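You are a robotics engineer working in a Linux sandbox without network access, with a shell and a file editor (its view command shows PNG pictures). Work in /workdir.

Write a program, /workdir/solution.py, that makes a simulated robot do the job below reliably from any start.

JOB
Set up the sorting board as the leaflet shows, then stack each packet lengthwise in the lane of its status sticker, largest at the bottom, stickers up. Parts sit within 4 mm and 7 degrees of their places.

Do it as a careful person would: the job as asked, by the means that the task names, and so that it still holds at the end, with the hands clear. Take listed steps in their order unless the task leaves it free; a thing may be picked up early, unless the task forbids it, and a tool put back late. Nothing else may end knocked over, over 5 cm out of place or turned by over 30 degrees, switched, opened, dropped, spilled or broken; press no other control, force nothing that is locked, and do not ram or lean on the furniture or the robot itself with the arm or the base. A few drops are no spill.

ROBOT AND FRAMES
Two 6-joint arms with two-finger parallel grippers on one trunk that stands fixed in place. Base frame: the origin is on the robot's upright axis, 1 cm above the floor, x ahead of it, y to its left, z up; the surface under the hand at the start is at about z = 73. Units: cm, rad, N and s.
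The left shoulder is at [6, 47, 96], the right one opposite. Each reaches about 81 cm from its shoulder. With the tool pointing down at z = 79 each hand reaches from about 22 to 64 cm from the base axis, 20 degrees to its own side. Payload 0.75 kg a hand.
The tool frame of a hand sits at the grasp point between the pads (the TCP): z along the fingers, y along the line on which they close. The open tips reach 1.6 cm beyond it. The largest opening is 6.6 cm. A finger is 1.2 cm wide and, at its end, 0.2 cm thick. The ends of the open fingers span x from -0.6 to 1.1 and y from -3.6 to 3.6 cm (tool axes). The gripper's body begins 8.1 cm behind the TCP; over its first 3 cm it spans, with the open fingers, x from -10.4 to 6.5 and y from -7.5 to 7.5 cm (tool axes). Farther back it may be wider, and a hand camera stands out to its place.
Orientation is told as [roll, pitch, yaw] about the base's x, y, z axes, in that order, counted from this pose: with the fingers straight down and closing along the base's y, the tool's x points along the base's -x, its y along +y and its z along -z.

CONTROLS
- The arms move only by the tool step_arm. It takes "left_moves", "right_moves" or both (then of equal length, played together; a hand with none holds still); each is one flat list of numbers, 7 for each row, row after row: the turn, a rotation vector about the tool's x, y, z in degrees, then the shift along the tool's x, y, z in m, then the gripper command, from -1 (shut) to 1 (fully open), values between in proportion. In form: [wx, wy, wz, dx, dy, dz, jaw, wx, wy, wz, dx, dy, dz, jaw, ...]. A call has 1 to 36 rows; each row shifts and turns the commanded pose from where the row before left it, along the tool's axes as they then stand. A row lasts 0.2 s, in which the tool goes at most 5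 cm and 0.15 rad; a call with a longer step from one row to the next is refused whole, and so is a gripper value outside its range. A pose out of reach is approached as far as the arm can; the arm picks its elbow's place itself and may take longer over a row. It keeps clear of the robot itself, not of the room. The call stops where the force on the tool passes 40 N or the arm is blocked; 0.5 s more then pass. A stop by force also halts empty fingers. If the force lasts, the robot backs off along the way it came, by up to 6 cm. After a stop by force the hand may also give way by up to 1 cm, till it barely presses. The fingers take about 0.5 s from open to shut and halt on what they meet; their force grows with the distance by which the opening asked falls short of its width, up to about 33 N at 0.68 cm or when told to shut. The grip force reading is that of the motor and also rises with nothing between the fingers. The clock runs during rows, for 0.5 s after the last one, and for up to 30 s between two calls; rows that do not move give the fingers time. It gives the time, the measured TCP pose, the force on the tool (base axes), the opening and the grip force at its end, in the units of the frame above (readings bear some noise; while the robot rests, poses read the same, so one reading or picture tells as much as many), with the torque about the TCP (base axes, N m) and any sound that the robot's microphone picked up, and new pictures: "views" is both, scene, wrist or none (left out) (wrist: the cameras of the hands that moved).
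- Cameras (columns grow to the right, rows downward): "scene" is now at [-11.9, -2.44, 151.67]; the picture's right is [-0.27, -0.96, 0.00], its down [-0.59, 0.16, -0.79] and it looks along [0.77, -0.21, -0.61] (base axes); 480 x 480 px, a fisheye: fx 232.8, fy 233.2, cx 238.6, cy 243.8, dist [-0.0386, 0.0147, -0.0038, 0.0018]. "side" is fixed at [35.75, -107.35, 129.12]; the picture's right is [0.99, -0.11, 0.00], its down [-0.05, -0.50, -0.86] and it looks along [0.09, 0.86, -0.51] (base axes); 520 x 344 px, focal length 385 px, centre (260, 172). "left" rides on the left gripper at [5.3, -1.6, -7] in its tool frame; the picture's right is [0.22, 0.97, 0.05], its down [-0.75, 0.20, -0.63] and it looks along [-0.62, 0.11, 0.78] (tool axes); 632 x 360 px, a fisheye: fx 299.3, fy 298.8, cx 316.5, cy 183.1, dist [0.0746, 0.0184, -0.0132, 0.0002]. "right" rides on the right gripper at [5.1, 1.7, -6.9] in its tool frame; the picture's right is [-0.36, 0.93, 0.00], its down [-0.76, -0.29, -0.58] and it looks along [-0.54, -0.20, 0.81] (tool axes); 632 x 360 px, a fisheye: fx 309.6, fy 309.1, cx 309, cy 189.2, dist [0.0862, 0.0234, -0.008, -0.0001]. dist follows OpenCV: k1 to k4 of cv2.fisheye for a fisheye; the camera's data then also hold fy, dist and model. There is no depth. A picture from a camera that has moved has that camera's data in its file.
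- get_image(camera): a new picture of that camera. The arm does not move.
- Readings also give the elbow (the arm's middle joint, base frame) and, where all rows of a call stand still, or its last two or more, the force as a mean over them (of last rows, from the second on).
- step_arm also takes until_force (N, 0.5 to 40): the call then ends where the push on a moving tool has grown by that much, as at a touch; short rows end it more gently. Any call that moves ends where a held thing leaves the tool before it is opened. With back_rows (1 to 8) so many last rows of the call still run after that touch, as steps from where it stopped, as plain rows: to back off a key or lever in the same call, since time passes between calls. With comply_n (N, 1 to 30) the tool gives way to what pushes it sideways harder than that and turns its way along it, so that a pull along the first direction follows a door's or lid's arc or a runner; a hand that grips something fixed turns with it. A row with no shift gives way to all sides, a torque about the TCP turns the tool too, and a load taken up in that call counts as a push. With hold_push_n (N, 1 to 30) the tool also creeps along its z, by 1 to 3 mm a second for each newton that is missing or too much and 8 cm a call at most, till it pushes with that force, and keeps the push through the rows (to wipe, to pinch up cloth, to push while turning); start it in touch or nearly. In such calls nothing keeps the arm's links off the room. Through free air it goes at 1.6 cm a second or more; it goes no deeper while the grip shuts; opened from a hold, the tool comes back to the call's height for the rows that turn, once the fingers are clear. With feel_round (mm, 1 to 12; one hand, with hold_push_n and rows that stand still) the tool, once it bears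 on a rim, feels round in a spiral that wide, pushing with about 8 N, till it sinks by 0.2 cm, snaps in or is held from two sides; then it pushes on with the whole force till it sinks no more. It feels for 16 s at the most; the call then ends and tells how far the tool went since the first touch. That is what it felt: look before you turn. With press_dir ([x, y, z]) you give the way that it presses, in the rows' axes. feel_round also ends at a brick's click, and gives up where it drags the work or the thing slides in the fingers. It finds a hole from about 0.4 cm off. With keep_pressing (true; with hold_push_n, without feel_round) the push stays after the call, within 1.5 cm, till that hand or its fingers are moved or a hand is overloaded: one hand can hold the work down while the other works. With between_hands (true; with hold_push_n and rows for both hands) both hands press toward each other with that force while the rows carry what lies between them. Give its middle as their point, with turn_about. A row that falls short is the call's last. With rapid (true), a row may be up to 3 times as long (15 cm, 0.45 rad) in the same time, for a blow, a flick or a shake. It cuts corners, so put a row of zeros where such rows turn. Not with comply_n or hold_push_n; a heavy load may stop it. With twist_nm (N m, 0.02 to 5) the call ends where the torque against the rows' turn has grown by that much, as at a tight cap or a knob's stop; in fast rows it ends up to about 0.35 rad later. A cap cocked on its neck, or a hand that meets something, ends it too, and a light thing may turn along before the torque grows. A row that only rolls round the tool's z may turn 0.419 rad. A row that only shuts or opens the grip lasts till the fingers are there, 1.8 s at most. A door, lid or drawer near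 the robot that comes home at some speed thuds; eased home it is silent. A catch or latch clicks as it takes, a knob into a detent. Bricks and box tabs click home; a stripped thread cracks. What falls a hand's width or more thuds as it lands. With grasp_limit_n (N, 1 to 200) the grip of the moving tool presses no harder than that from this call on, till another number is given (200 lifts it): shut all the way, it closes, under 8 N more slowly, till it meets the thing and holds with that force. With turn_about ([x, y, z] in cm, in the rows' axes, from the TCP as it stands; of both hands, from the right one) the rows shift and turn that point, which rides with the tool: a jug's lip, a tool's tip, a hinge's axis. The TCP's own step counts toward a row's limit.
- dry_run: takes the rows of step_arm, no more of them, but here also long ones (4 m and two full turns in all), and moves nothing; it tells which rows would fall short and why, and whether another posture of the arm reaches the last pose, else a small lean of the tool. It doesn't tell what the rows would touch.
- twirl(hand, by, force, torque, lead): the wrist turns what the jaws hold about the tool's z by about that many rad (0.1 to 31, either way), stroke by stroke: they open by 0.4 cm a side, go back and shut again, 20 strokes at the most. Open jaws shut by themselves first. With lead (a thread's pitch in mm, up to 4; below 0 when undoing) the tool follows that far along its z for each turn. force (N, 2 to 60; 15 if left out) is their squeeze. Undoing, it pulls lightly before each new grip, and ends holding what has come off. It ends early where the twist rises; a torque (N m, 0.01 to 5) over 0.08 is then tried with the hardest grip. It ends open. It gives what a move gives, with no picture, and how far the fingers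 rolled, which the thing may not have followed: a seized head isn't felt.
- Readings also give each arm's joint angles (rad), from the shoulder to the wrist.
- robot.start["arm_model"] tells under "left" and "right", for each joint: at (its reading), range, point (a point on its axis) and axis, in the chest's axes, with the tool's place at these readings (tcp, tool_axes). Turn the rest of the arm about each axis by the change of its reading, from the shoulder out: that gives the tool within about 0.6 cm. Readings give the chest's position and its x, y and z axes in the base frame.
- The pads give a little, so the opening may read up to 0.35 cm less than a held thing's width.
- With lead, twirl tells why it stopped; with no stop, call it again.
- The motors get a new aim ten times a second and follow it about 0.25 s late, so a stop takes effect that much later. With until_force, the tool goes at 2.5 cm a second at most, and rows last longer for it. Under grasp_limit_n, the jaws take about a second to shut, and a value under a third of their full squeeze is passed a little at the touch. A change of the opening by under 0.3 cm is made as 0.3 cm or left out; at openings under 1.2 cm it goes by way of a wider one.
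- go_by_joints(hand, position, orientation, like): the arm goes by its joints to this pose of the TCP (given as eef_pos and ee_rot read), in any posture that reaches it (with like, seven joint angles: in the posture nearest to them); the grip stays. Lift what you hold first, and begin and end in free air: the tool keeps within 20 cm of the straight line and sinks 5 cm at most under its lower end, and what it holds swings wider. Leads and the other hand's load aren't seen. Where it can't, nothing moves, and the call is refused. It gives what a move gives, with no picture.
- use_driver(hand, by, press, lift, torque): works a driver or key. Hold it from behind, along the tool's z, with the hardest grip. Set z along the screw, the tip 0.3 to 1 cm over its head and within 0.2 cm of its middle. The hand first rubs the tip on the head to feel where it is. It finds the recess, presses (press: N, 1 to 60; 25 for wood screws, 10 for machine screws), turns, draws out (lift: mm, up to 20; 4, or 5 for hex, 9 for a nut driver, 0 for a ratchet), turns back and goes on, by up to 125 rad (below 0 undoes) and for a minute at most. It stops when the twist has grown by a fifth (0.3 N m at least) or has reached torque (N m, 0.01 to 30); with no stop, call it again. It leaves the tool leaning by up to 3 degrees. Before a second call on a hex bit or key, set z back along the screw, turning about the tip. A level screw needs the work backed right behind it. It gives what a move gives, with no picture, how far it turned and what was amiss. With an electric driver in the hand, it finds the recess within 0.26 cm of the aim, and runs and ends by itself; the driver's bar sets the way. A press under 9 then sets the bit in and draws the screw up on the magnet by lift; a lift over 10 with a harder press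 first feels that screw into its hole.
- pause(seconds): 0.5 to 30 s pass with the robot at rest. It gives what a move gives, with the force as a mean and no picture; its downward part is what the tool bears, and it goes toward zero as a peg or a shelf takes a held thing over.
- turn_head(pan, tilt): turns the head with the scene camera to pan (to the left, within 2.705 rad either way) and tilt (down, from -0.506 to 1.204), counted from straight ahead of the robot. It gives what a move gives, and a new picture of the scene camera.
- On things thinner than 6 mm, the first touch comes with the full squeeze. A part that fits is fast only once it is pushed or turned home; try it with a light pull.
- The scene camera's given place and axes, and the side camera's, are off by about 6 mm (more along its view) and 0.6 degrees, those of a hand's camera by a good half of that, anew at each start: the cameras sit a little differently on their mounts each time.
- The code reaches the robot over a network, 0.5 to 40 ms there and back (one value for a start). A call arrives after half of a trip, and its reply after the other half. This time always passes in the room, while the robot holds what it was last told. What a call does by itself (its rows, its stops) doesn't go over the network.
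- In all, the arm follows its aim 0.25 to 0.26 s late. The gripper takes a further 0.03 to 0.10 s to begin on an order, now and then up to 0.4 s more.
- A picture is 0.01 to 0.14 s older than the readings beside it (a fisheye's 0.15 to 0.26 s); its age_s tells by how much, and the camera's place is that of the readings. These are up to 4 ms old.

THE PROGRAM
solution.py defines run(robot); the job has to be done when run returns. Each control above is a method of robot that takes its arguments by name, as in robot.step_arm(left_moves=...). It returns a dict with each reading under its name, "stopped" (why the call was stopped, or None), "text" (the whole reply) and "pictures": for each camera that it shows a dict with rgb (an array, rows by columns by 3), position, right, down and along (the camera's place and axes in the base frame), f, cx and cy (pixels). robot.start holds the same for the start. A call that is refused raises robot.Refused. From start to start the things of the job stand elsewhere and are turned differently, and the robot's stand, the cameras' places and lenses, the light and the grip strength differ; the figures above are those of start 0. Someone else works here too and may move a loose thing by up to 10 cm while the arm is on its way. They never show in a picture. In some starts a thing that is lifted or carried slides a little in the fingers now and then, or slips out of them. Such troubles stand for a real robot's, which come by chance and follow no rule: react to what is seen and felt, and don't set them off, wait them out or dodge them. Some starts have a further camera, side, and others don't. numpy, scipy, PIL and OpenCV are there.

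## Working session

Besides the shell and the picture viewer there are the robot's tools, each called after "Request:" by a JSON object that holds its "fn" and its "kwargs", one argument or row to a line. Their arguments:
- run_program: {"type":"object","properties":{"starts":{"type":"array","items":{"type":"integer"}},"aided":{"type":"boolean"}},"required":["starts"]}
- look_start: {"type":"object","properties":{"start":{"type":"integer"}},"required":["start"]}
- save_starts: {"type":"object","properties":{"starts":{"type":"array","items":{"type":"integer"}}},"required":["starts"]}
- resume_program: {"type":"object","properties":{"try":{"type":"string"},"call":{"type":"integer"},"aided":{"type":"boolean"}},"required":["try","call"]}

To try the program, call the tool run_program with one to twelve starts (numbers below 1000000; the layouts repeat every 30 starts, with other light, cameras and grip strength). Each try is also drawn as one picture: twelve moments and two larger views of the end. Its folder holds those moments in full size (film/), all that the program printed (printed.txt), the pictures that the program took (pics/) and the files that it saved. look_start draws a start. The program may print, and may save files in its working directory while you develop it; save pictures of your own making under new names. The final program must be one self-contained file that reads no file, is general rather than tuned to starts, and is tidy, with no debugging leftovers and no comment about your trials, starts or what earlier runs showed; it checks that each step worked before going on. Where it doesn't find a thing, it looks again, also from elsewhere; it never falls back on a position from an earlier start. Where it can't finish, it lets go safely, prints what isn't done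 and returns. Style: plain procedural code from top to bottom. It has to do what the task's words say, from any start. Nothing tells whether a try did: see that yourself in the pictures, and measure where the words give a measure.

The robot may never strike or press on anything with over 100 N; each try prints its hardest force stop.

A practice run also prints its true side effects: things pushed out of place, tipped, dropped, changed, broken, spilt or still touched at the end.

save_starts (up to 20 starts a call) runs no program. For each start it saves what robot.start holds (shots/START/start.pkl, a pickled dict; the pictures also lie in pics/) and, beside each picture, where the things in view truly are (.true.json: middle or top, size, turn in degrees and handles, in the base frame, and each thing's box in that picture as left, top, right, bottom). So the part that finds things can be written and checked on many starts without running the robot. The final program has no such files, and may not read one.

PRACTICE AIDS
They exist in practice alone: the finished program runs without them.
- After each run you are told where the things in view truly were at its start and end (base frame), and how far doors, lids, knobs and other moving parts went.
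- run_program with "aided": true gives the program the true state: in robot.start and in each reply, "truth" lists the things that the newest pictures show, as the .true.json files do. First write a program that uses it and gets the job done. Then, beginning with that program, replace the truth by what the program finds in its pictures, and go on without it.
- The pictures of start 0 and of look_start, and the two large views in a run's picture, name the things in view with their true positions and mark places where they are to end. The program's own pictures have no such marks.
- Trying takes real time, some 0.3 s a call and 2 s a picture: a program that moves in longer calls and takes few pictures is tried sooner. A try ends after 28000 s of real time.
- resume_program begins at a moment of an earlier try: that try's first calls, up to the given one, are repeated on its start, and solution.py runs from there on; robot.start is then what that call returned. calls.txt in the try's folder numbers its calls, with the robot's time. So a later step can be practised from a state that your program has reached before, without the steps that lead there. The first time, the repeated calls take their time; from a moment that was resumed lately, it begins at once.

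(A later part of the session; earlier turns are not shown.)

```bash
cd /workdir && cat src/10_* src/20_* src/25_* src/27_*
```

```text
"""Sets up the sorting board (dividers, signs) and stacks the packets in their lanes.

Lengths are in cm, angles in rad, poses are 4 x 4 matrices in the base frame.
"""
import itertools

import cv2
import numpy as np
from scipy.spatial.transform import Rotation

X, Y, Z = np.eye(3)
DEG = np.pi / 180
CORNERS = np.array(list(itertools.product((-0.5, 0.5), repeat=3)))


# ---------------------------------------------------------------- geometry

def turn(vector):
    return cv2.Rodrigues(np.asarray(vector, float))[0]


def turns(axis, angles):
    """Turns about one axis by one or many angles."""
    angles, cross = np.asarray(angles)[..., None, None], np.cross(np.eye(3), axis)
    return np.eye(3) + np.sin(angles) * cross + (1 - np.cos(angles)) * (cross @ cross)


def turn_of(matrix):
    return Rotation.from_matrix(matrix[:3, :3]).as_rotvec()


def pose(place=(0, 0, 0), axes=np.eye(3)):
    """One or many poses."""
    T = np.zeros(np.broadcast_shapes(np.shape(place)[:-1], axes.shape[:-2]) + (4, 4))
    T[..., :3, :3], T[..., :3, 3], T[..., 3, 3] = axes, place, 1
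    return T


def about(point, axes):
    """A turn about a point."""
    return pose(point - axes @ point, axes)


def inverse(T):
    return pose(-T[:3, :3].T @ T[:3, 3], T[:3, :3].T)


def apply(T, points):
    return np.asarray(points, float) @ T[:3, :3].T + T[:3, 3]


def shifted(T, shift):
    return pose(shift) @ T


def twisted(T, twist):
    """T shifted by twist[:3] and turned about its own origin by twist[3:]."""
    return pose(T[:3, 3] + twist[:3], turn(twist[3:6]) @ T[:3, :3])


def twist_between(A, B):
    return np.r_[B[:3, 3] - A[:3, 3], turn_of(B[:3, :3] @ A[:3, :3].T)]


def unit(v):
    return v / (np.linalg.norm(v, axis=-1, keepdims=True) + 1e-12)


def heading(T):
    return np.arctan2(T[1, 0], T[0, 0])


def block(x0, x1, y0, y1, z0, z1):
    """A box as (pose of its middle, size)."""
    low, high = np.array([x0, y0, z0], float), np.array([x1, y1, z1], float)
    return pose((low + high) / 2), np.abs(high - low)


def placed(boxes, T, scale):
    return [(T @ pose(B[:3, 3] * scale, B[:3, :3]), size * scale) for B, size in boxes]


def hidden(eye, points, boxes, margin=-0.02):
    """Which points have one of the boxes between themselves and the eye."""
    out = np.zeros(len(points), bool)
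    for T, size in boxes:
        start = (eye - T[:3, 3]) @ T[:3, :3]
        ray = (points - eye) @ T[:3, :3]
        ray[np.abs(ray) < 1e-9] = 1e-9
        half = np.sign(ray) * (size / 2 + margin)
        enter, leave = ((-half - start) / ray).max(1), ((half - start) / ray).min(1)
        out |= (enter < leave) & (enter < 1) & (leave > 0)
    return out


def corners(box):
    return apply(box[0], CORNERS * box[1])


def gaps(pieces, boxes):
    """Distance (a lower bound; negative in overlap) of each convex piece of 8 corners from each box."""
    frames, half = np.array([b[0] for b in boxes]), np.array([b[1] for b in boxes]) / 2
    local = (pieces[:, None] - frames[:, None, :3, 3]) @ frames[:, :3, :3]
    gap = (np.maximum(local.min(2), -local.max(2)) - half).max(2)
    piece, box = np.nonzero(gap < 2.5)
    near = local[piece, box]
    sides = near[:, [4, 2, 1, 3, 5, 7]] - near[:, [0, 0, 0, 2, 4, 6]]
    axes = np.concatenate([np.cross(sides[:, [0, 0, 0, 1, 1]], sides[:, [1, 2, 3, 2, 4]])]
                          + [np.cross(sides, axis) for axis in (X, Y, Z)], 1)
    axes = unit(axes + 1e-7)
    spans = axes @ near.transpose(0, 2, 1)
    apart = np.maximum(spans.min(2), -spans.max(2)) - (np.abs(axes) * half[box, None]).sum(2)
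    gap[piece, box] = np.maximum(gap[piece, box], apart.max(1))
    return gap


def clearances(pieces, poses, boxes):
    """For each pose, the least gap between the pieces in that pose and the boxes, up to 4 cm."""
    out = np.full(len(poses), 4.0)
    middles = poses[:, None, :3, 3] + pieces.mean(1) @ np.swapaxes(poses[:, :3, :3], 1, 2)
    radii = np.linalg.norm(pieces - pieces.mean(1, keepdims=True), axis=2).max(1)
    for T, size in boxes:
        distance = np.linalg.norm(np.maximum(np.abs(apply(inverse(T), middles)) - size / 2, 0), axis=2) - radii
        which, piece = np.nonzero((distance < out[:, None]) & (out[:, None] > -0.5))
        if len(which):
            moved = pieces[piece] @ np.swapaxes(poses[which, :3, :3], 1, 2) + poses[which, None, :3, 3]
            np.minimum.at(out, which, gaps(moved, [(T, size)])[:, 0])
    return out


# ---------------------------------------------------------------- cameras

def make_view(picture):
    axes = np.array([picture["right"], picture["down"], picture["along"]], float).T
    rgb = np.ascontiguousarray(picture["rgb"], np.uint8)
    return {"T": pose(picture["position"], Rotation.from_matrix(axes).as_matrix()),
            "focal": np.array([picture["f"], picture.get("fy", picture["f"])], float),
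            "centre": np.array([picture["cx"], picture["cy"]], float) - 0.5,
            "lens": np.r_[np.asarray(picture["dist"], float)[::-1], 1.0],
            "rgb": rgb, "free": np.ones(rgb.shape[:2], np.uint8)}


def project(view, points):
    q = (points - view["T"][:3, 3]) @ view["T"][:3, :3]
    radius = np.hypot(q[..., 0], q[..., 1]) + 1e-9
    angle = np.minimum(np.arctan2(radius, q[..., 2]), 1.45)
    stretch = angle * np.polyval(view["lens"], angle ** 2) / radius
    return view["centre"] + view["focal"] * q[..., :2] * stretch[..., None]


def rays(view, pixels):
    q = (np.asarray(pixels, float) - view["centre"]) / view["focal"]
    radius = np.linalg.norm(q, axis=-1, keepdims=True) + 1e-9
    angle = radius
    for _ in range(8):
        angle = radius / np.polyval(view["lens"], angle ** 2)
    return np.concatenate([q / radius * np.sin(angle), np.cos(angle)], -1) @ view["T"][:3, :3].T


def on_level(view, pixels, height):
    ray, eye = rays(view, pixels), view["T"][:3, 3]
    return eye + ray * ((height - eye[2]) / np.minimum(ray[..., 2:], -0.02))


def sample(image, pixels, how=cv2.INTER_LINEAR):
    flat = np.asarray(pixels, np.float32).reshape(-1, 2)
    grid = np.resize(flat, (len(flat) // 512 + 1, 512, 2))
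    values = cv2.remap(image, grid, None, how).astype(np.float32)
    return values.reshape((-1,) + image.shape[2:])[:len(flat)].reshape(pixels.shape[:-1] + image.shape[2:])


def in_sight(view, pixels, border=3):
    rows, columns = view["free"].shape
    inside = (pixels >= border).all(-1) & (pixels < np.array([columns, rows]) - border - 1).all(-1)
    return inside & (sample(view["free"], pixels, cv2.INTER_NEAREST) > 0)


# ---------------------------------------------------------------- fitting edge models to pictures
# An edge model has one row for each sample: place (3), direction of the edge (3) and the
# direction toward its brighter side (3; zeros where that is not known).

def line(a, b, brighter=(0, 0, 0), step=0.35):
    a, b = np.array(a, float), np.array(b, float)
    count = max(1, round(np.linalg.norm(b - a) / step))
    share = (np.arange(count)[:, None] + 0.5) / count
    return np.c_[a + share * (b - a), np.tile(np.r_[unit(b - a), brighter], (count, 1))]


def slopes(view, blur):
    """Colour gradients of a picture relative to its local brightness: [d/du rgb], [d/dv rgb]."""
    soft = cv2.GaussianBlur(view["rgb"].astype(np.float32), (0, 0), blur)
    level = cv2.GaussianBlur(cv2.transform(soft, np.full((1, 3), 1 / 3)), (0, 0), 1.7 * blur + 1)[..., None] + 25
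    gain = np.float32(np.hypot(blur, 1.0) / 8) / level
    return cv2.Sobel(soft, -1, 1, 0) * gain, cv2.Sobel(soft, -1, 0, 1) * gain


def strength(gradient, polarity):
    """How much colour gradients across an edge look like that edge."""
    return np.where(polarity == 0, np.sqrt((gradient ** 2).mean(-1)), gradient.mean(-1) * polarity)


def edges_in_view(view, edges, T, scale, own, others):
    """The visible samples: indices, places, pixels, normals in the picture and polarities."""
    points, eye = apply(T, edges[:, :3] * scale), view["T"][:3, 3]
    index = np.flatnonzero(in_sight(view, project(view, points)))
    index = index[~hidden(eye, points[index], placed(own, T, scale))]
    index = index[~hidden(eye, points[index], others, 0.15)]
    points = points[index]
    pixels = project(view, points)
    along = unit(project(view, points + 0.02 * edges[index, 3:6] @ T[:3, :3].T) - pixels)
    normal = along[:, ::-1] * [1, -1]
    toward = project(view, points + 0.02 * edges[index, 6:9] @ T[:3, :3].T) - pixels
    return index, points, pixels, normal, np.sign(np.round((toward * normal).sum(1), 6))


def flow(view, points, origin, modes):
    """Pixel motion of points for each mode (shift, turn about the origin, growth)."""
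    arm = (points - origin)[:, None]
    motion = modes[:, :3] + np.cross(modes[:, 3:6], arm) + modes[:, 6:] * arm
    return (project(view, points[:, None] + 0.001 * motion) - project(view, points)[:, None]) / 0.001


def edge_candidates(view, pixels, normal, polarity, reach):
    """Offsets along the normals, and strengths, of the edges near each sample."""
    steps = np.arange(-reach - 2.0, reach + 2.1)
    path = pixels[:, None] + steps[:, None] * normal[:, None]
    side = (normal[:, ::-1] * [1, -1])[:, None]
    profile = sum(sample(view["rgb"], path + s * side) for s in (-1.3, 0, 1.3)) / 3
    free = in_sight(view, path, 1)
    slope = strength((profile[:, 2:] - profile[:, :-2]) / 2, polarity[:, None])
    before, peak, after = slope[:, :-2], slope[:, 1:-1], slope[:, 2:]
    level = (profile[:, 4:] + profile[:, :-4]).mean(2) / 2 + 25
    power = np.where((peak > before) & (peak >= after) & (peak > 0) & free[:, 4:] & free[:, :-4], peak / level, 0)
    offset = steps[2:-2] + np.clip(0.5 * (after - before) / np.maximum(2 * peak - before - after, 1e-6), -1, 1)
    return offset, power


def search_edges(views, edges, T, scale, modes, own, others):
    """The mix of modes that lays the model best on the pictures' edges, by a narrowing search."""
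    random = np.random.default_rng(0)
    seen = []
    for view in views:
        _, points, pixels, normal, polarity = edges_in_view(view, edges, T, scale, own, others)
        some = random.permutation(len(points))[:220]
        if len(some) >= 8:
            seen.append((view, pixels[some], normal[some].astype(np.float32), polarity[some].astype(np.float32),
                         flow(view, points[some], T[:3, 3], modes)))
    if not seen:
        return np.zeros(len(modes))
    motion = np.concatenate([s[4] for s in seen])
    metric = np.einsum("nmk,nlk->ml", motion, motion) / len(motion)
    spread = np.sqrt(np.trace(metric))
    mixes = 1.2 * random.normal(size=(2500 if spread > 12 else 900, len(modes)))
    for blur in [b for b in (6, 4, 2.5, 1.5) if b < max(spread / 2, 2)] + [0.8]:
        score = np.zeros(len(mixes))
        for view, pixels, normal, polarity, motion in seen:
            where = pixels + np.tensordot(mixes, motion, (1, 1))
            du, dv = (sample(s, where) for s in slopes(view, blur))
            power = strength(du * normal[:, :1] + dv * normal[:, 1:], polarity)
            score += np.where(in_sight(view, where), power / (np.abs(power) + 0.08), 0.15).sum(1)
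        score = score / sum(len(s[1]) for s in seen) - 0.002 * (mixes ** 2).sum(1)
        best = mixes[np.argsort(-score)[:20]]
        stride = np.linalg.cholesky(np.linalg.inv(metric / (0.6 * blur) ** 2 + 6 * np.eye(len(modes))))
        mixes = np.r_[best, np.repeat(best, 25, 0) + random.normal(size=(500, len(modes))) @ stride.T]
    return best[0]


def refine_edges(views, edges, T, scale, modes, own, others, mix):
    """Draws the model from a mix of modes onto the nearest edges. "support" is the share that it meets."""
    fit = {"T": T, "scale": scale, "support": 0.0, "count": 0, "information": np.zeros((7, 7)), "mix": mix}
    for reach, widths in ((6, (2.5, 2, 1.5)), (4, (1.5, 1.2, 1.0)), (3, (0.9, 0.8))):
        now, size = twisted(T, mix @ modes), scale * (1 + mix @ modes[:, 6])
        parts = []
        for view in views:
            _, points, pixels, normal, polarity = edges_in_view(view, edges, now, size, own, others)
            if len(points):
                motion = np.einsum("nmk,nk->nm", flow(view, points, now[:3, 3], np.eye(7)), normal)
                parts.append((motion,) + edge_candidates(view, pixels, normal, polarity, reach))
        if sum(len(p[0]) for p in parts) < 8:
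            return fit
        motion, offset, power = (np.concatenate(p) for p in zip(*parts))
        rate, trust, base = motion @ modes.T, power ** 2 / (power ** 2 + 0.04 ** 2), mix
        rows = np.arange(len(rate))
        for width in widths:
            miss = offset - (rate @ (mix - base))[:, None]
            weight = trust * np.exp(-0.5 * (miss / width) ** 2)
            pick = (weight * (power + 0.05) ** 0.5).argmax(1)
            miss, weight = miss[rows, pick], weight[rows, pick]
            mix = mix + np.linalg.solve((rate.T * weight) @ rate + np.eye(len(mix)), (rate.T * weight) @ miss - mix)
    return {"T": twisted(T, mix @ modes), "scale": scale * (1 + mix @ modes[:, 6]), "support": weight.mean(),
            "count": len(weight), "information": (motion.T * weight) @ motion, "mix": mix}


def fit_edges(views, edges, T, scale, modes, own=(), others=()):
    """Fits a model that may move by a mix of modes (each row is one standard deviation)."""
    model = views, edges, T, scale, np.pad(modes, ((0, 0), (0, 7 - modes.shape[1]))), own, others
    fits = [refine_edges(*model, mix) for mix in (np.zeros(len(modes)), search_edges(*model))]
    return max(fits, key=lambda fit: fit["support"] - 0.002 * fit["mix"] @ fit["mix"])


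def modes_about(pivot, origin, twists):
    """Twists about a pivot, told as twists about another origin."""
    return np.c_[twists[:, :3] + np.cross(twists[:, 3:6], origin - pivot), twists[:, 3:]]


# ---------------------------------------------------------------- the kit
# All sizes are those of a kit of scale 1. The board's frame lies in the middle of its floor,
# x along the lanes and away from the signs, y to the left.

LANES = (15.0, 5.0, -5.0, -15.0)
SLOTS = (10.0, 0.0, -10.0, -20.0)
PLATE, RAIL_TOP, POCKET_X, POCKET_TOP = 0.85, 1.95, -9.87, 1.37
BOARD_BOXES = ([block(-10.65, 9.2, -21.5, 21.5, -PLATE, 0), block(-8, 8, 20.02, 20.6, 0, 4.1)]
               + [block(8 * s, 9.2 * s, -21.5, 21.5, 0, RAIL_TOP) for s in (1, -1)]
               + [block(-10.5, -9.2, y - 3.58, y + 3.58, 0, POCKET_TOP) for y in LANES])
# Outlines of the lane numbers: the lane's y, then x and y of each corner in 0.01 cm.
NUMERALS = (
    (15, [169, 23, 126, 90, 108, 105, 74, 101, 112, 34, 105, 23, -114, 23, -124, 31, -124, 102, -133, 109, -164,
          108, -170, 101, -169, -115, -159, -123, -135, -123, -125, -116, -124, -54, -109, -43, 165, -41, 171,
          -21]),
    (5, [159, 70, 144, 90, 121, 106, 92, 116, 81, 112, 79, 57, 117, 31, 125, -5, 119, -25, 105, -39, 70, -45, 48,
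          -38, 27, -23, -33, 46, -91, 101, -130, 121, -167, 120, -173, 111, -170, -111, -162, -116, -133, -116,
          -121, -110, -121, 29, -115, 39, -96, 32, -21, -55, 29, -98, 70, -110, 92, -110, 126, -100, 155, -74, 172,
          -28, 174, 20]),
    (-5, [172, 27, 162, 64, 148, 88, 124, 108, 91, 117, 84, 110, 81, 64, 116, 36, 124, 16, 124, -9, 110, -31, 81,
          -43, 52, -36, 32, -11, 26, 35, -14, 39, -21, 32, -24, -8, -36, -35, -62, -50, -93, -48, -112, -33, -123,
          -6, -118, 32, -75, 70, -79, 117, -93, 124, -131, 106, -158, 76, -171, 34, -171, -28, -165, -54, -149, -84,
          -128, -103, -105, -112, -62, -115, -35, -105, -16, -88, 5, -50, 46, -98, 71, -106, 100, -106, 131, -95,
          158, -68, 172, -21]),
    (-15, [97, -24, -46, -24, -54, -10, -51, 67, -46, 72, -30, 67, 85, -8]),
    (-15, [171, -21, 162, -8, -40, 125, -56, 131, -90, 131, -99, 125, -99, -18, -111, -26, -165, -28, -170, -34,
          -170, -79, -160, -88, -108, -89, -99, -99, -96, -130, -60, -134, -53, -126, -53, -98, -41, -88, 165, -86,
          171, -78]),
)


def board_edges():
    edges = []
    for lane, outline in NUMERALS:
        points = np.pad(np.reshape(outline, (-1, 2)) / 100, ((0, 0), (0, 1))) + lane * Y
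        edges += [line(a, b, np.cross(b - a, Z)) for a, b in zip(points, np.roll(points, -1, 0))]
    for s in (1, -1):
        inner, outer = 7.99 * s, 9.195 * s
        for y in SLOTS:
            edges += [line((inner, y + 0.7, 0), (inner, y + 9.3, 0), (-s, 0, -1), 0.45)]
            edges += [line((x, y + 0.7, RAIL_TOP), (x, y + 9.3, RAIL_TOP), step=0.45) for x in (inner, outer)]
            edges += [line((8.15 * s, y + 0.39 * e, RAIL_TOP), (8.85 * s, y + 0.39 * e, RAIL_TOP), e * Y, 0.2)
                      for e in (1, -1)]
        for y in (21.49, -21.49):
            edges += [line((inner, y, RAIL_TOP), (outer, y, RAIL_TOP))]
            edges += [line((x, y, 0.2), (x, y, 1.8)) for x in (inner, outer)]
        edges += [line((inner, y, 2.2), (inner, y, 3.9)) for y in (20.02, 20.6)]
    edges += [line((-7, 20.02, 0), (7, 20.02, 0), (0, -1, -1), 0.45), line((-7, -21.42, 0), (7, -21.42, 0), step=0.6)]
    edges += [line((-7.5, y, 4.1), (7.5, y, 4.1), step=0.6) for y in (20.02, 20.6)]
    edges += [line((-10.65, -21, -0.6), (-10.65, 21, -0.6), (-1, 0, -1), 1.0)]
    edges += [line((-9.2, y - 1, 0), (-9.2, y + 1, 0), (-1, 0, -1)) for y in SLOTS[:3]]
    for y in LANES:
        for x, z, brighter in ((-10.5, 0.02, -X - Z), (-10.5, POCKET_TOP, X + Z), (-9.26, POCKET_TOP, -X)):
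            edges += [line((x, y - 3.3, z), (x, y + 3.3, z), brighter, 0.45)]
        for e in (1, -1):
            edges += [line((-10.4, y + 3.58 * e, 0), (-9.4, y + 3.58 * e, 0), (0, e, -1)),
                      line((-10.5, y + 3.58 * e, 0.1), (-10.5, y + 3.58 * e, 1.3))]
    return np.concatenate(edges)


BOARD_EDGES = board_edges()
COLOURS = ("yellow", "blue", "green", "red")
PLAIN, BROWN = 4, 5
# Width, length and height of each packet, and the skew in degrees of its label and of its sticker.
PACKETS = {"large": {"yellow": (5.5, 13.4, 4.2, 1.0, -2.0), "blue": (5.3, 12.8, 4.6, -0.8, 0.9),
                     "green": (5.6, 12.5, 4.4, -1.7, 3.2), "red": (5.4, 13.1, 4.8, -0.5, -0.4)},
           "medium": {"yellow": (4.9, 10.4, 3.4, 0.9, -1.9), "green": (5.0, 9.5, 3.6, -1.7, 3.0),
                      "red": (4.8, 10.1, 4.0, 1.3, -3.3)},
           "small": {"yellow": (4.3, 7.5, 2.6, 0.7, -0.6), "blue": (4.1, 7.0, 3.0, -1.4, 1.1),
                     "green": (4.4, 6.7, 2.8, -1.2, 1.5), "red": (4.2, 7.2, 3.2, 0.3, -0.6)}}
SIGN_SIZE, DIVIDER_SIZE = (0.5, 6.4, 5.8), (2.4, 17.7, 5.0)
FOOT_LENGTH, FOOT_TOP, SHEET, RACK_PLATE = 15.2, 0.15, 0.3, 0.5
FACES_DOWN = [np.eye(3)] + [turn(a * DEG) for a in (90 * Y, -90 * Y, 180 * Y, 90 * X, -90 * X)]


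# A part's frame lies in the middle of its underside, with y along its length. Its skin has one
# row for each sample: place (3), outward normal (3), paint, and a weight that is negative for
# samples beside the part, where that paint should not be seen.

def outline(x, y0, y1, z, inside=0):
    """Edges of a level rectangle whose inside is brighter (1), darker (-1) or either (0)."""
    points = np.array([(-x, y0, z), (x, y0, z), (x, y1, z), (-x, y1, z)])
    return [line(a, b, inside * np.cross(Z, b - a), 0.3) for a, b in zip(points, np.roll(points, -1, 0))]


def box_edges(size):
    x, y, z = np.array(size) * [0.5, 0.5, 1]
    uprights = [line((a, b, 0), (a, b, z), step=0.3) for a in (x, -x) for b in (y, -y)]
    return outline(x, -y, y, 0) + outline(x, -y, y, z) + uprights


def box_skin(size, paint):
    rows, half = [], np.array(size) / 2
    for normal in (X, Y, Z, -X, -Y, -Z):
        span = np.maximum(half - 0.8, 0) * (normal == 0)
        for offset in itertools.product(*(np.linspace(-s, s, int(s / 0.55) + 1) for s in span)):
            place = offset + half * (normal + Z)
            if paint(place, normal) is not None:
                rows.append([*place, *normal, paint(place, normal), 1 if paint(place, normal) < PLAIN else 0.4])
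                outward = np.sign(offset) * np.isclose(np.abs(offset), span)
                if outward.any() and paint(place, normal) != PLAIN:
                    rows.append([*(place + 1.4 * outward), *normal, paint(place, normal), -0.8 * rows[-1][-1]])
    return np.array(rows)


def make_part(name, kind, colour, size, shown, edges, skin):
    """A part is a box of some size; its rounded corners show the edges of a box that is a little smaller."""
    return {"name": name, "kind": kind, "colour": colour, "size": np.array(size), "rests": FACES_DOWN,
            "boxes": [(pose(size[2] / 2 * Z), np.array(size))], "opaque": [(pose(shown[2] / 2 * Z), np.array(shown))],
            "edges": np.concatenate(edges), "skin": skin, "T": None, "seat": None, "step": None, "tries": 0}


def make_packet(grade, colour):
    (width, length, height, label_skew, sticker_skew), code = PACKETS[grade][colour], COLOURS.index(colour)
    size, label, sticker = (width, length, height), length / 2 - 0.47, min(length / 2 - 0.47, 3.66)

    def paint(place, normal):
        if normal[2] > 0:
            return code if place[1] < 0.5 + sticker - length / 2 else PLAIN if place[1] > 0 else BROWN
        return BROWN if normal[1] == 0 else code if abs(place[0]) < 1.4 and place[2] < height - 1.6 else None

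    def patch(middle, span, skew, inside):
        rows = np.concatenate(outline(width / 2 - 0.375, -span / 2, span / 2, height - 0.1, inside))
        return (rows.reshape(-1, 3) @ turn(skew * DEG * Z).T).reshape(-1, 9) + middle * np.eye(9)[1]

    shown = np.subtract(size, 0.13)
    edges = box_edges(shown) + [patch((length - label) / 2 - 0.38, label, label_skew, 1),
                                patch((sticker - length) / 2 + 0.5, sticker, sticker_skew, 0)]
    return make_part(f"{grade} {colour} packet", "packet", colour, size, shown, edges, box_skin(size, paint))


def make_sign(colour):
    skin = box_skin(SIGN_SIZE, lambda place, normal: COLOURS.index(colour))
    return make_part(f"{colour} sign", "sign", colour, SIGN_SIZE, SIGN_SIZE, box_edges(SIGN_SIZE), skin)


def make_divider(number):
    x, y, z = np.array(DIVIDER_SIZE) * [0.5, 0.5, 1]
    edges = (outline(x, -FOOT_LENGTH / 2, FOOT_LENGTH / 2, FOOT_TOP / 2) + outline(0.12, 0.5 - y, y - 0.5, z, 1)
             + [line((0, end, 0.3), (0, end, z - 0.5), step=0.6) for end in (y, -y)])
    part = make_part(f"divider {number}", "divider", None, DIVIDER_SIZE, DIVIDER_SIZE, edges, np.zeros((0, 8)))
    lying = np.pi / 2 + np.arctan((x - SHEET / 2) / z)
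    part.update(opaque=[], rests=[np.eye(3), turn(lying * Y), turn(-lying * Y)],
                boxes=[block(-SHEET / 2, SHEET / 2, -y, y, 0, z),
                       block(-x, x, -FOOT_LENGTH / 2, FOOT_LENGTH / 2, 0, FOOT_TOP)])
    return part


def make_parts():
    return ([make_packet(grade, colour) for grade in PACKETS for colour in PACKETS[grade]]
            + [make_sign(colour) for colour in COLOURS] + [make_divider(i + 1) for i in range(len(SLOTS))])
```

```bash
cd /workdir && cat src/30_* src/40_* 
```

```text
# ---------------------------------------------------------------- arm kinematics

HANDS = ("left", "right")
SIDE = {"left": 1, "right": -1}
OTHER = {"left": "right", "right": "left"}
JOINT_AXES = np.array([Z, Y, Y, Z, Y, Z])
LINKS = np.array([[0, 0, 0], [5.955, 0, 30], [0, 0, 20], [0, 0, 10], [0, 0, 10.48], [0, 0, 9.5]])
JOINT_LOW = np.array([-1.7, -1.0, 0.4, -2.0, 0.2, -3.0])
JOINT_HIGH = np.array([1.7, 1.2, 2.7, 2.0, 2.15, 3.0])
JOINT_SPARE = np.array([0.02, 0.025, 0.08, 0.05, 0.05, 0.08])
FINGERS_DOWN = np.diag([-1.0, 1.0, -1.0])
WIDE = 6.6


def shoulder(hand):
    return np.array([6.0, 47.0 * SIDE[hand], 96.0])


def chain(hand, q):
    """Tool pose, and a point and the direction of each joint's axis."""
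    place, axes, points, directions = shoulder(hand), np.eye(3), [], []
    for axis, angle, link in zip(JOINT_AXES, q, LINKS):
        points.append(place)
        directions.append(axes @ axis)
        axes = axes @ turn(axis * angle)
        place = place + axes @ link
    return pose(place, axes), np.array(points), np.array(directions)


def solve(hand, T):
    """Joint angles (elbow up) for one or many tool poses."""
    wrist = T[..., :3, 3] - 19.98 * T[..., :3, 2] - shoulder(hand)
    upper, crank = np.hypot(5.955, 30), np.arctan2(5.955, 30)
    bend = np.arccos(np.clip(((wrist ** 2).sum(-1) - upper ** 2 - 900) / (60 * upper), -1, 0.99))
    waist = np.arctan2(wrist[..., 1], wrist[..., 0])
    lift = (np.arctan2(np.hypot(wrist[..., 0], wrist[..., 1]), wrist[..., 2])
            - np.arctan2(30 * np.sin(bend), upper + 30 * np.cos(bend)) - crank)
    forearm = turns(Z, waist) @ turns(Y, lift + bend + crank)
    M = np.swapaxes(forearm, -1, -2) @ T[..., :3, :3]
    return np.stack([waist, lift, bend + crank, np.arctan2(M[..., 1, 2], M[..., 0, 2]),
                     np.arccos(np.clip(M[..., 2, 2], -1, 1)), np.arctan2(M[..., 2, 1], -M[..., 2, 0])], -1)


def reachable(arm, T, spare=0.0):
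    q = solve(arm["hand"], T) - arm["offsets"]
    return ((q > JOINT_LOW + spare * JOINT_SPARE) & (q < JOINT_HIGH - spare * JOINT_SPARE)).all(-1)


def lag(q, direction):
    """Where the joints rest relative to their aims after moving in a direction (0: mid-friction)."""
    elbow, forearm = 30.6 * np.sin(q[1] + 0.196), 30 * np.sin(q[1] + q[2])
    lever = elbow + 0.55 * forearm
    middle = np.array([0, 0.555 * lever + 4.1, 0.265 * forearm - 0.7, 0, 0, 0])
    friction = np.array([3.5, 0.335 * lever + 8.7, 0.095 * forearm + 4.8, 3.2, 4.0, 3.4])
    return (middle - direction * friction) / 1000


# ---------------------------------------------------------------- the gripper's shape
# Sections of a finger: z, x from and to, y from and to (counted outward from the opening).
FINGER = ((1.6, -0.17, 0.81, 0, 0.22), (-2.6, -1.66, 1.68, 0.41, 2.05), (-3.6, -2.0, 2.45, 0.5, 2.45),
          (-4.4, -2.3, 2.85, 0.58, 2.8), (-5.4, -2.5, 2.8, 0.68, 3.0), (-8.1, -2.0, 2.0, 0.7, 3.3))
TIP, PINCH = np.array([0.32, 0, 1.6]), np.array([0.32, 0, 1.25])


def frustum(a, b, side=1, outward=0.0):
    return np.array([(s[1 + i], side * (outward + s[3 + j]), s[0]) for i in (0, 1) for j in (0, 1) for s in (a, b)])


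def finger_pieces(opening, sections=FINGER):
    return np.array([frustum(a, b, side, opening / 2) for a, b in zip(sections, sections[1:]) for side in (1, -1)])


def body_boxes(arm):
    """In the tool's frame: the fingers' rail, the wrist, the bracket, the camera and its stalk."""
    x, y, z = arm["camera"][:3, 3]
    return [block(-2.4, 2.4, -7.5, 7.5, -10.8, -7.5), block(-3.2, 3.2, -3.8, 3.8, -22, -10.8),
            block(-10.4, -2.4, -2.8, 2.8, -14, -8.3), (arm["camera"] @ pose(-0.8 * Z), np.array([2.2, 1.7, 1.7])),
            block(2, x, y - 0.5, y + 0.5, z - 1.5, z)]


def gripper_pieces(arm, opening):
    return np.concatenate([finger_pieces(opening), [corners(box) for box in body_boxes(arm)]])


def gripper_boxes(arm, opening):
    slices = finger_pieces(opening, list(np.linspace(FINGER[0], FINGER[1], 5)) + list(FINGER[2:]))
    return [block(*np.c_[piece.min(0), piece.max(0)].ravel()) for piece in slices] + body_boxes(arm)


def finger_edges(opening):
    edges = []
    for s in (1, -1):
        y = s * opening / 2
        edges += [line((-0.17, y, 1.6), (-1.8, y + 0.45 * s, -3), -X, 0.2),
                  line((-0.17, y, 1.6), (0.81, y, 1.6), Z, 0.1),
                  line((0.81, y + 0.22 * s, 1.6), (1.54, y + 1.78 * s, -2), s * Y, 0.2)]
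    return np.concatenate(edges)


def blank_out(view, pieces, spare):
    """Marks the picture of convex pieces as not to be used."""
    share = np.linspace(0, 1, 5)[:, None, None]
    for piece in pieces:
        points = np.concatenate([piece + share * (piece[np.arange(8) ^ bit] - piece) for bit in (1, 2, 4)])
        cv2.fillConvexPoly(view["free"], cv2.convexHull(project(view, points.reshape(-1, 3)).astype(np.int32)), 0)
    view["free"] = cv2.erode(view["free"], np.ones((2 * spare + 1,) * 2))


# ---------------------------------------------------------------- moving

def read_pose(world, hand):
    reading = world["reading"]
    return pose(reading[hand + "_eef_pos"],
                Rotation.from_euler("xyz", reading[hand + "_ee_rot"]).as_matrix() @ FINGERS_DOWN)


def make_arm(world, hand):
    lens = make_view(world["reading"]["pictures"][hand])
    camera = inverse(read_pose(world, hand)) @ lens["T"]
    return {"hand": hand, "offsets": np.zeros(6), "mounted": camera, "camera": camera, "lens": lens,
            "aim": read_pose(world, hand), "aim_known": False, "jaw": WIDE, "held": None, "grip": None, "width": 0,
            "white": np.ones(3), "miss": np.zeros((3, 6)), "direction": np.zeros(6, int)}


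def joints(world, arm):
    return solve(arm["hand"], read_pose(world, arm["hand"])) + arm["offsets"]


def tool(world, arm):
    return chain(arm["hand"], joints(world, arm))[0]


def opening(world, arm):
    return world["reading"][arm["hand"] + "_opening"]


def is_borne(world, arm):
    """Whether something pushes the hand up by more than the joints' friction can explain."""
    return world["reading"][arm["hand"] + "_wrist_force"][2] > 7.5


def reset_aim(world, arm):
    """In free air: gives the arm a known commanded pose, where it stands."""
    q = joints(world, arm) - arm["offsets"]
    aim = chain(arm["hand"], q - lag(q, 0))[0]
    angles = Rotation.from_matrix(aim[:3, :3] @ FINGERS_DOWN).as_euler("xyz")
    try:
        world["reading"] = world["robot"].go_by_joints(
            hand=arm["hand"], position=aim[:3, 3].tolist(), orientation=angles.tolist(),
            like=list(world["reading"][arm["hand"] + "_joint angles"]))
    except world["robot"].Refused:
        return
    arm.update(aim=aim, aim_known=not world["reading"]["stopped"], miss=np.zeros((3, 6)))


def play(world, arm, aims, rest=0, **options):
    """Sends commanded poses as rows. Tells whether the call ran to its end."""
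    hand, jaw, rows = arm["hand"], float(np.clip(2 * arm["jaw"] / WIDE - 1, -1, 1)), []
    for aim in aims:
        first, whole = arm["aim"], twist_between(arm["aim"], aim)
        count = int(max(np.linalg.norm(whole[:3]) / 4.8, np.linalg.norm(whole[3:]) / 0.145)) + 1
        for i in range(1, count + 1):
            step = inverse(arm["aim"]) @ twisted(first, whole * i / count)
            rows.append([*(turn_of(step) / DEG).tolist(), *(step[:3, 3] / 100).tolist(), jaw])
            arm["aim"] = twisted(first, whole * i / count)
    rows += [[0, 0, 0, 0, 0, 0, jaw]] * rest
    for i in range(0, len(rows), 36):
        world["reading"] = world["robot"].step_arm(**{hand + "_moves": sum(rows[i:i + 36], [])}, **options)
        if world["reading"]["stopped"]:
            arm["aim"], arm["aim_known"] = read_pose(world, hand), False
            return False
    return True


def follow(world, arm, path, free=True):
    """Moves through true joint angles, aiming ahead of each joint by its friction.

    In free air, what each joint then misses corrects the next moves in that direction.
    """
    before, index = joints(world, arm) - arm["offsets"], np.arange(6)
    aims, direction, standing = [], np.zeros(6, int), solve(arm["hand"], arm["aim"]) - before
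    for q in np.array(path) - arm["offsets"]:
        moving = np.abs(q - before) > 0.0005
        direction = np.where(moving, np.sign(q - before).astype(int), direction)
        lead = np.where(direction == 0, standing, -lag(q, direction) - arm["miss"][direction, index])
        if not aims and len(path) > 1:
            aims.append(before + 0.15 * standing + 0.85 * lead)
        aims.append(q + lead)
        before = np.where(moving, q, before)
    if not play(world, arm, [chain(arm["hand"], q)[0] for q in aims], 1):
        return False
    arm["direction"] = np.where(direction == 0, arm["direction"], direction)
    if free:
        if is_borne(world, arm) and tool(world, arm)[2, 3] > chain(arm["hand"], path[-1])[0][2, 3] + 0.3:
            return False
        miss = np.clip(joints(world, arm) - path[-1], -0.03, 0.03) * (0.85 if len(path) == 1 else 0.6)
        arm["miss"][direction, index] += miss
        arm["miss"][-direction, index] += 0.4 * miss
    return True


def straight(arm, first, last, step):
    whole = twist_between(first, last)
    count = int(max(np.linalg.norm(whole[:3]), 20 * np.linalg.norm(whole[3:])) / step) + 1
    path = solve(arm["hand"], np.array([twisted(first, whole * (i + 1) / count) for i in range(count)]))
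    return list(np.clip(path, JOINT_LOW - 0.08 + arm["offsets"], JOINT_HIGH + 0.015 + arm["offsets"]))


def glide(world, arm, goal, step=1.0, free=True):
    return follow(world, arm, straight(arm, tool(world, arm), goal, step), free)


def settle(world, arm, goal, points, tolerance, tries=7):
    """Nudges the joints until points of the tool lie within a tolerance (x, y, z) of their goal."""
    for attempt in range(tries + 1):
        q = joints(world, arm)
        T, pivots, axes = chain(arm["hand"], q)
        error = (apply(goal, points) - apply(T, points)) / tolerance
        if np.abs(error).max() < 1 or attempt == tries:
            return np.abs(error).max() < 2.5
        rate = (np.cross(axes[:, None], apply(T, points) - pivots[:, None]) / tolerance).reshape(6, -1)
        ease = np.full(6, 0.012)
        for _ in range(2):
            step = np.linalg.solve(rate @ rate.T + np.diag(ease ** -2.0), rate @ error.ravel())
            ease = np.where(step * arm["direction"] < 0, [0.008, 0.002, 0.004, 0.008, 0.008, 0.008], ease)
        if not follow(world, arm, [q + step]):
            return False


def set_jaws(world, arm, width, **options):
    arm["jaw"] = width
    return play(world, arm, [], 2, **options)


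def load_pieces(world, arm, width):
    """The gripper with what it holds, in the tool's frame."""
    boxes = placed(arm["held"]["boxes"], arm["grip"], world["scale"]) if arm["held"] else []
    return np.concatenate([gripper_pieces(arm, width)] + [corners(b)[None] for b in boxes])


def arm_boxes(world, arm):
    T, points, _ = chain(arm["hand"], joints(world, arm))
    boxes = placed([block(-3, 7, -6, 6, -8, 1.6), block(-10.4, 7, -7.5, 7.5, -15, -8), block(-4, 4, -4, 4, -24, -15)],
                   T, 1)
    for a, b in ((points[1], points[2]), (points[2], points[4])):
        along = unit(b - a)
        across = unit(np.cross(Z, points[4] - points[1]))
        boxes.append((pose((a + b) / 2, np.c_[along, across, np.cross(along, across)]), np.array([38.0, 10, 10])))
    return boxes + (placed(arm["held"]["boxes"], T @ arm["grip"], world["scale"]) if arm["held"] else [])


def kit_boxes(world, without=None):
    boxes = placed(BOARD_BOXES, world["board"], world["scale"]) + world["leaflet"]
    for part in world["parts"]:
        if part is not without and part["T"] is not None:
            boxes += placed(part["boxes"], part["T"], world["scale"])
    return boxes


def table_height(world):
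    return world["board"][2, 3] - PLATE * world["scale"]


def obstacles(world, without=None):
    """The kit, the signs' racks, the table and the robot's own platform."""
    clutter = 0 if world["surveyed"] else 8
    return (kit_boxes(world, without) + world["racks"]
            + [block(10, 120, -120, 120, 60, table_height(world) + clutter), block(-30, 17, -62, 62, 70, 85)])


def route(world, arm, goal):
    """A path in the joints to the goal: the direct one, or the lowest raised one that keeps clear."""
    hand, first, last = arm["hand"], joints(world, arm), solve(arm["hand"], goal)
    boxes = obstacles(world, arm["held"]) + arm_boxes(world, world["arms"][OTHER[hand]])
    pieces = load_pieces(world, arm, max(opening(world, arm), arm["jaw"]))
    options = []
    for rise, fold in ((0, 0), (0.05, 0), (0.1, 0), (0.16, 0), (0.25, 0), (0.35, 0.15), (0.55, 0.3), (0.8, 0.6)):
        stops = [first, last]
        if rise:
            stops[1:1] = [q + [0, -rise, fold, 0, min(rise - fold, 2.05 - q[4]), 0] for q in stops]
        path = [first]
        for a, b in zip(stops, stops[1:]):
            poses = [chain(hand, a + (b - a) * s)[0] for s in np.linspace(0, 1, 5)]
            steps = np.array([twist_between(A, B) for A, B in zip(poses, poses[1:])])
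            count = int(np.maximum(np.linalg.norm(steps[:, :3], axis=1) / 2.2,
                                   np.linalg.norm(steps[:, 3:], axis=1) / 0.09).sum()) + 2
            path += [a + (b - a) * s * s * (3 - 2 * s) for s in np.arange(1, count + 1) / count]
        clear = clearances(pieces, np.array([chain(hand, q)[0] for q in path]), boxes)
        options.append((clear.min(), -rise, path[1:]))
        if clear.min() > min(1.8, clear[0] - 0.15, clear[-1] - 0.15):
            return path[1:]
    return max(options, key=lambda option: option[:2])[2]


def travel(world, arm, goal):
    if not arm["aim_known"]:
        reset_aim(world, arm)
    return follow(world, arm, route(world, arm, goal))


def park(world, arm):
    goal = pose((32, 62 * SIDE[arm["hand"]], 104), FINGERS_DOWN)
    if np.linalg.norm(tool(world, arm)[:3, 3] - goal[:3, 3]) > 5:
        travel(world, arm, goal)
```

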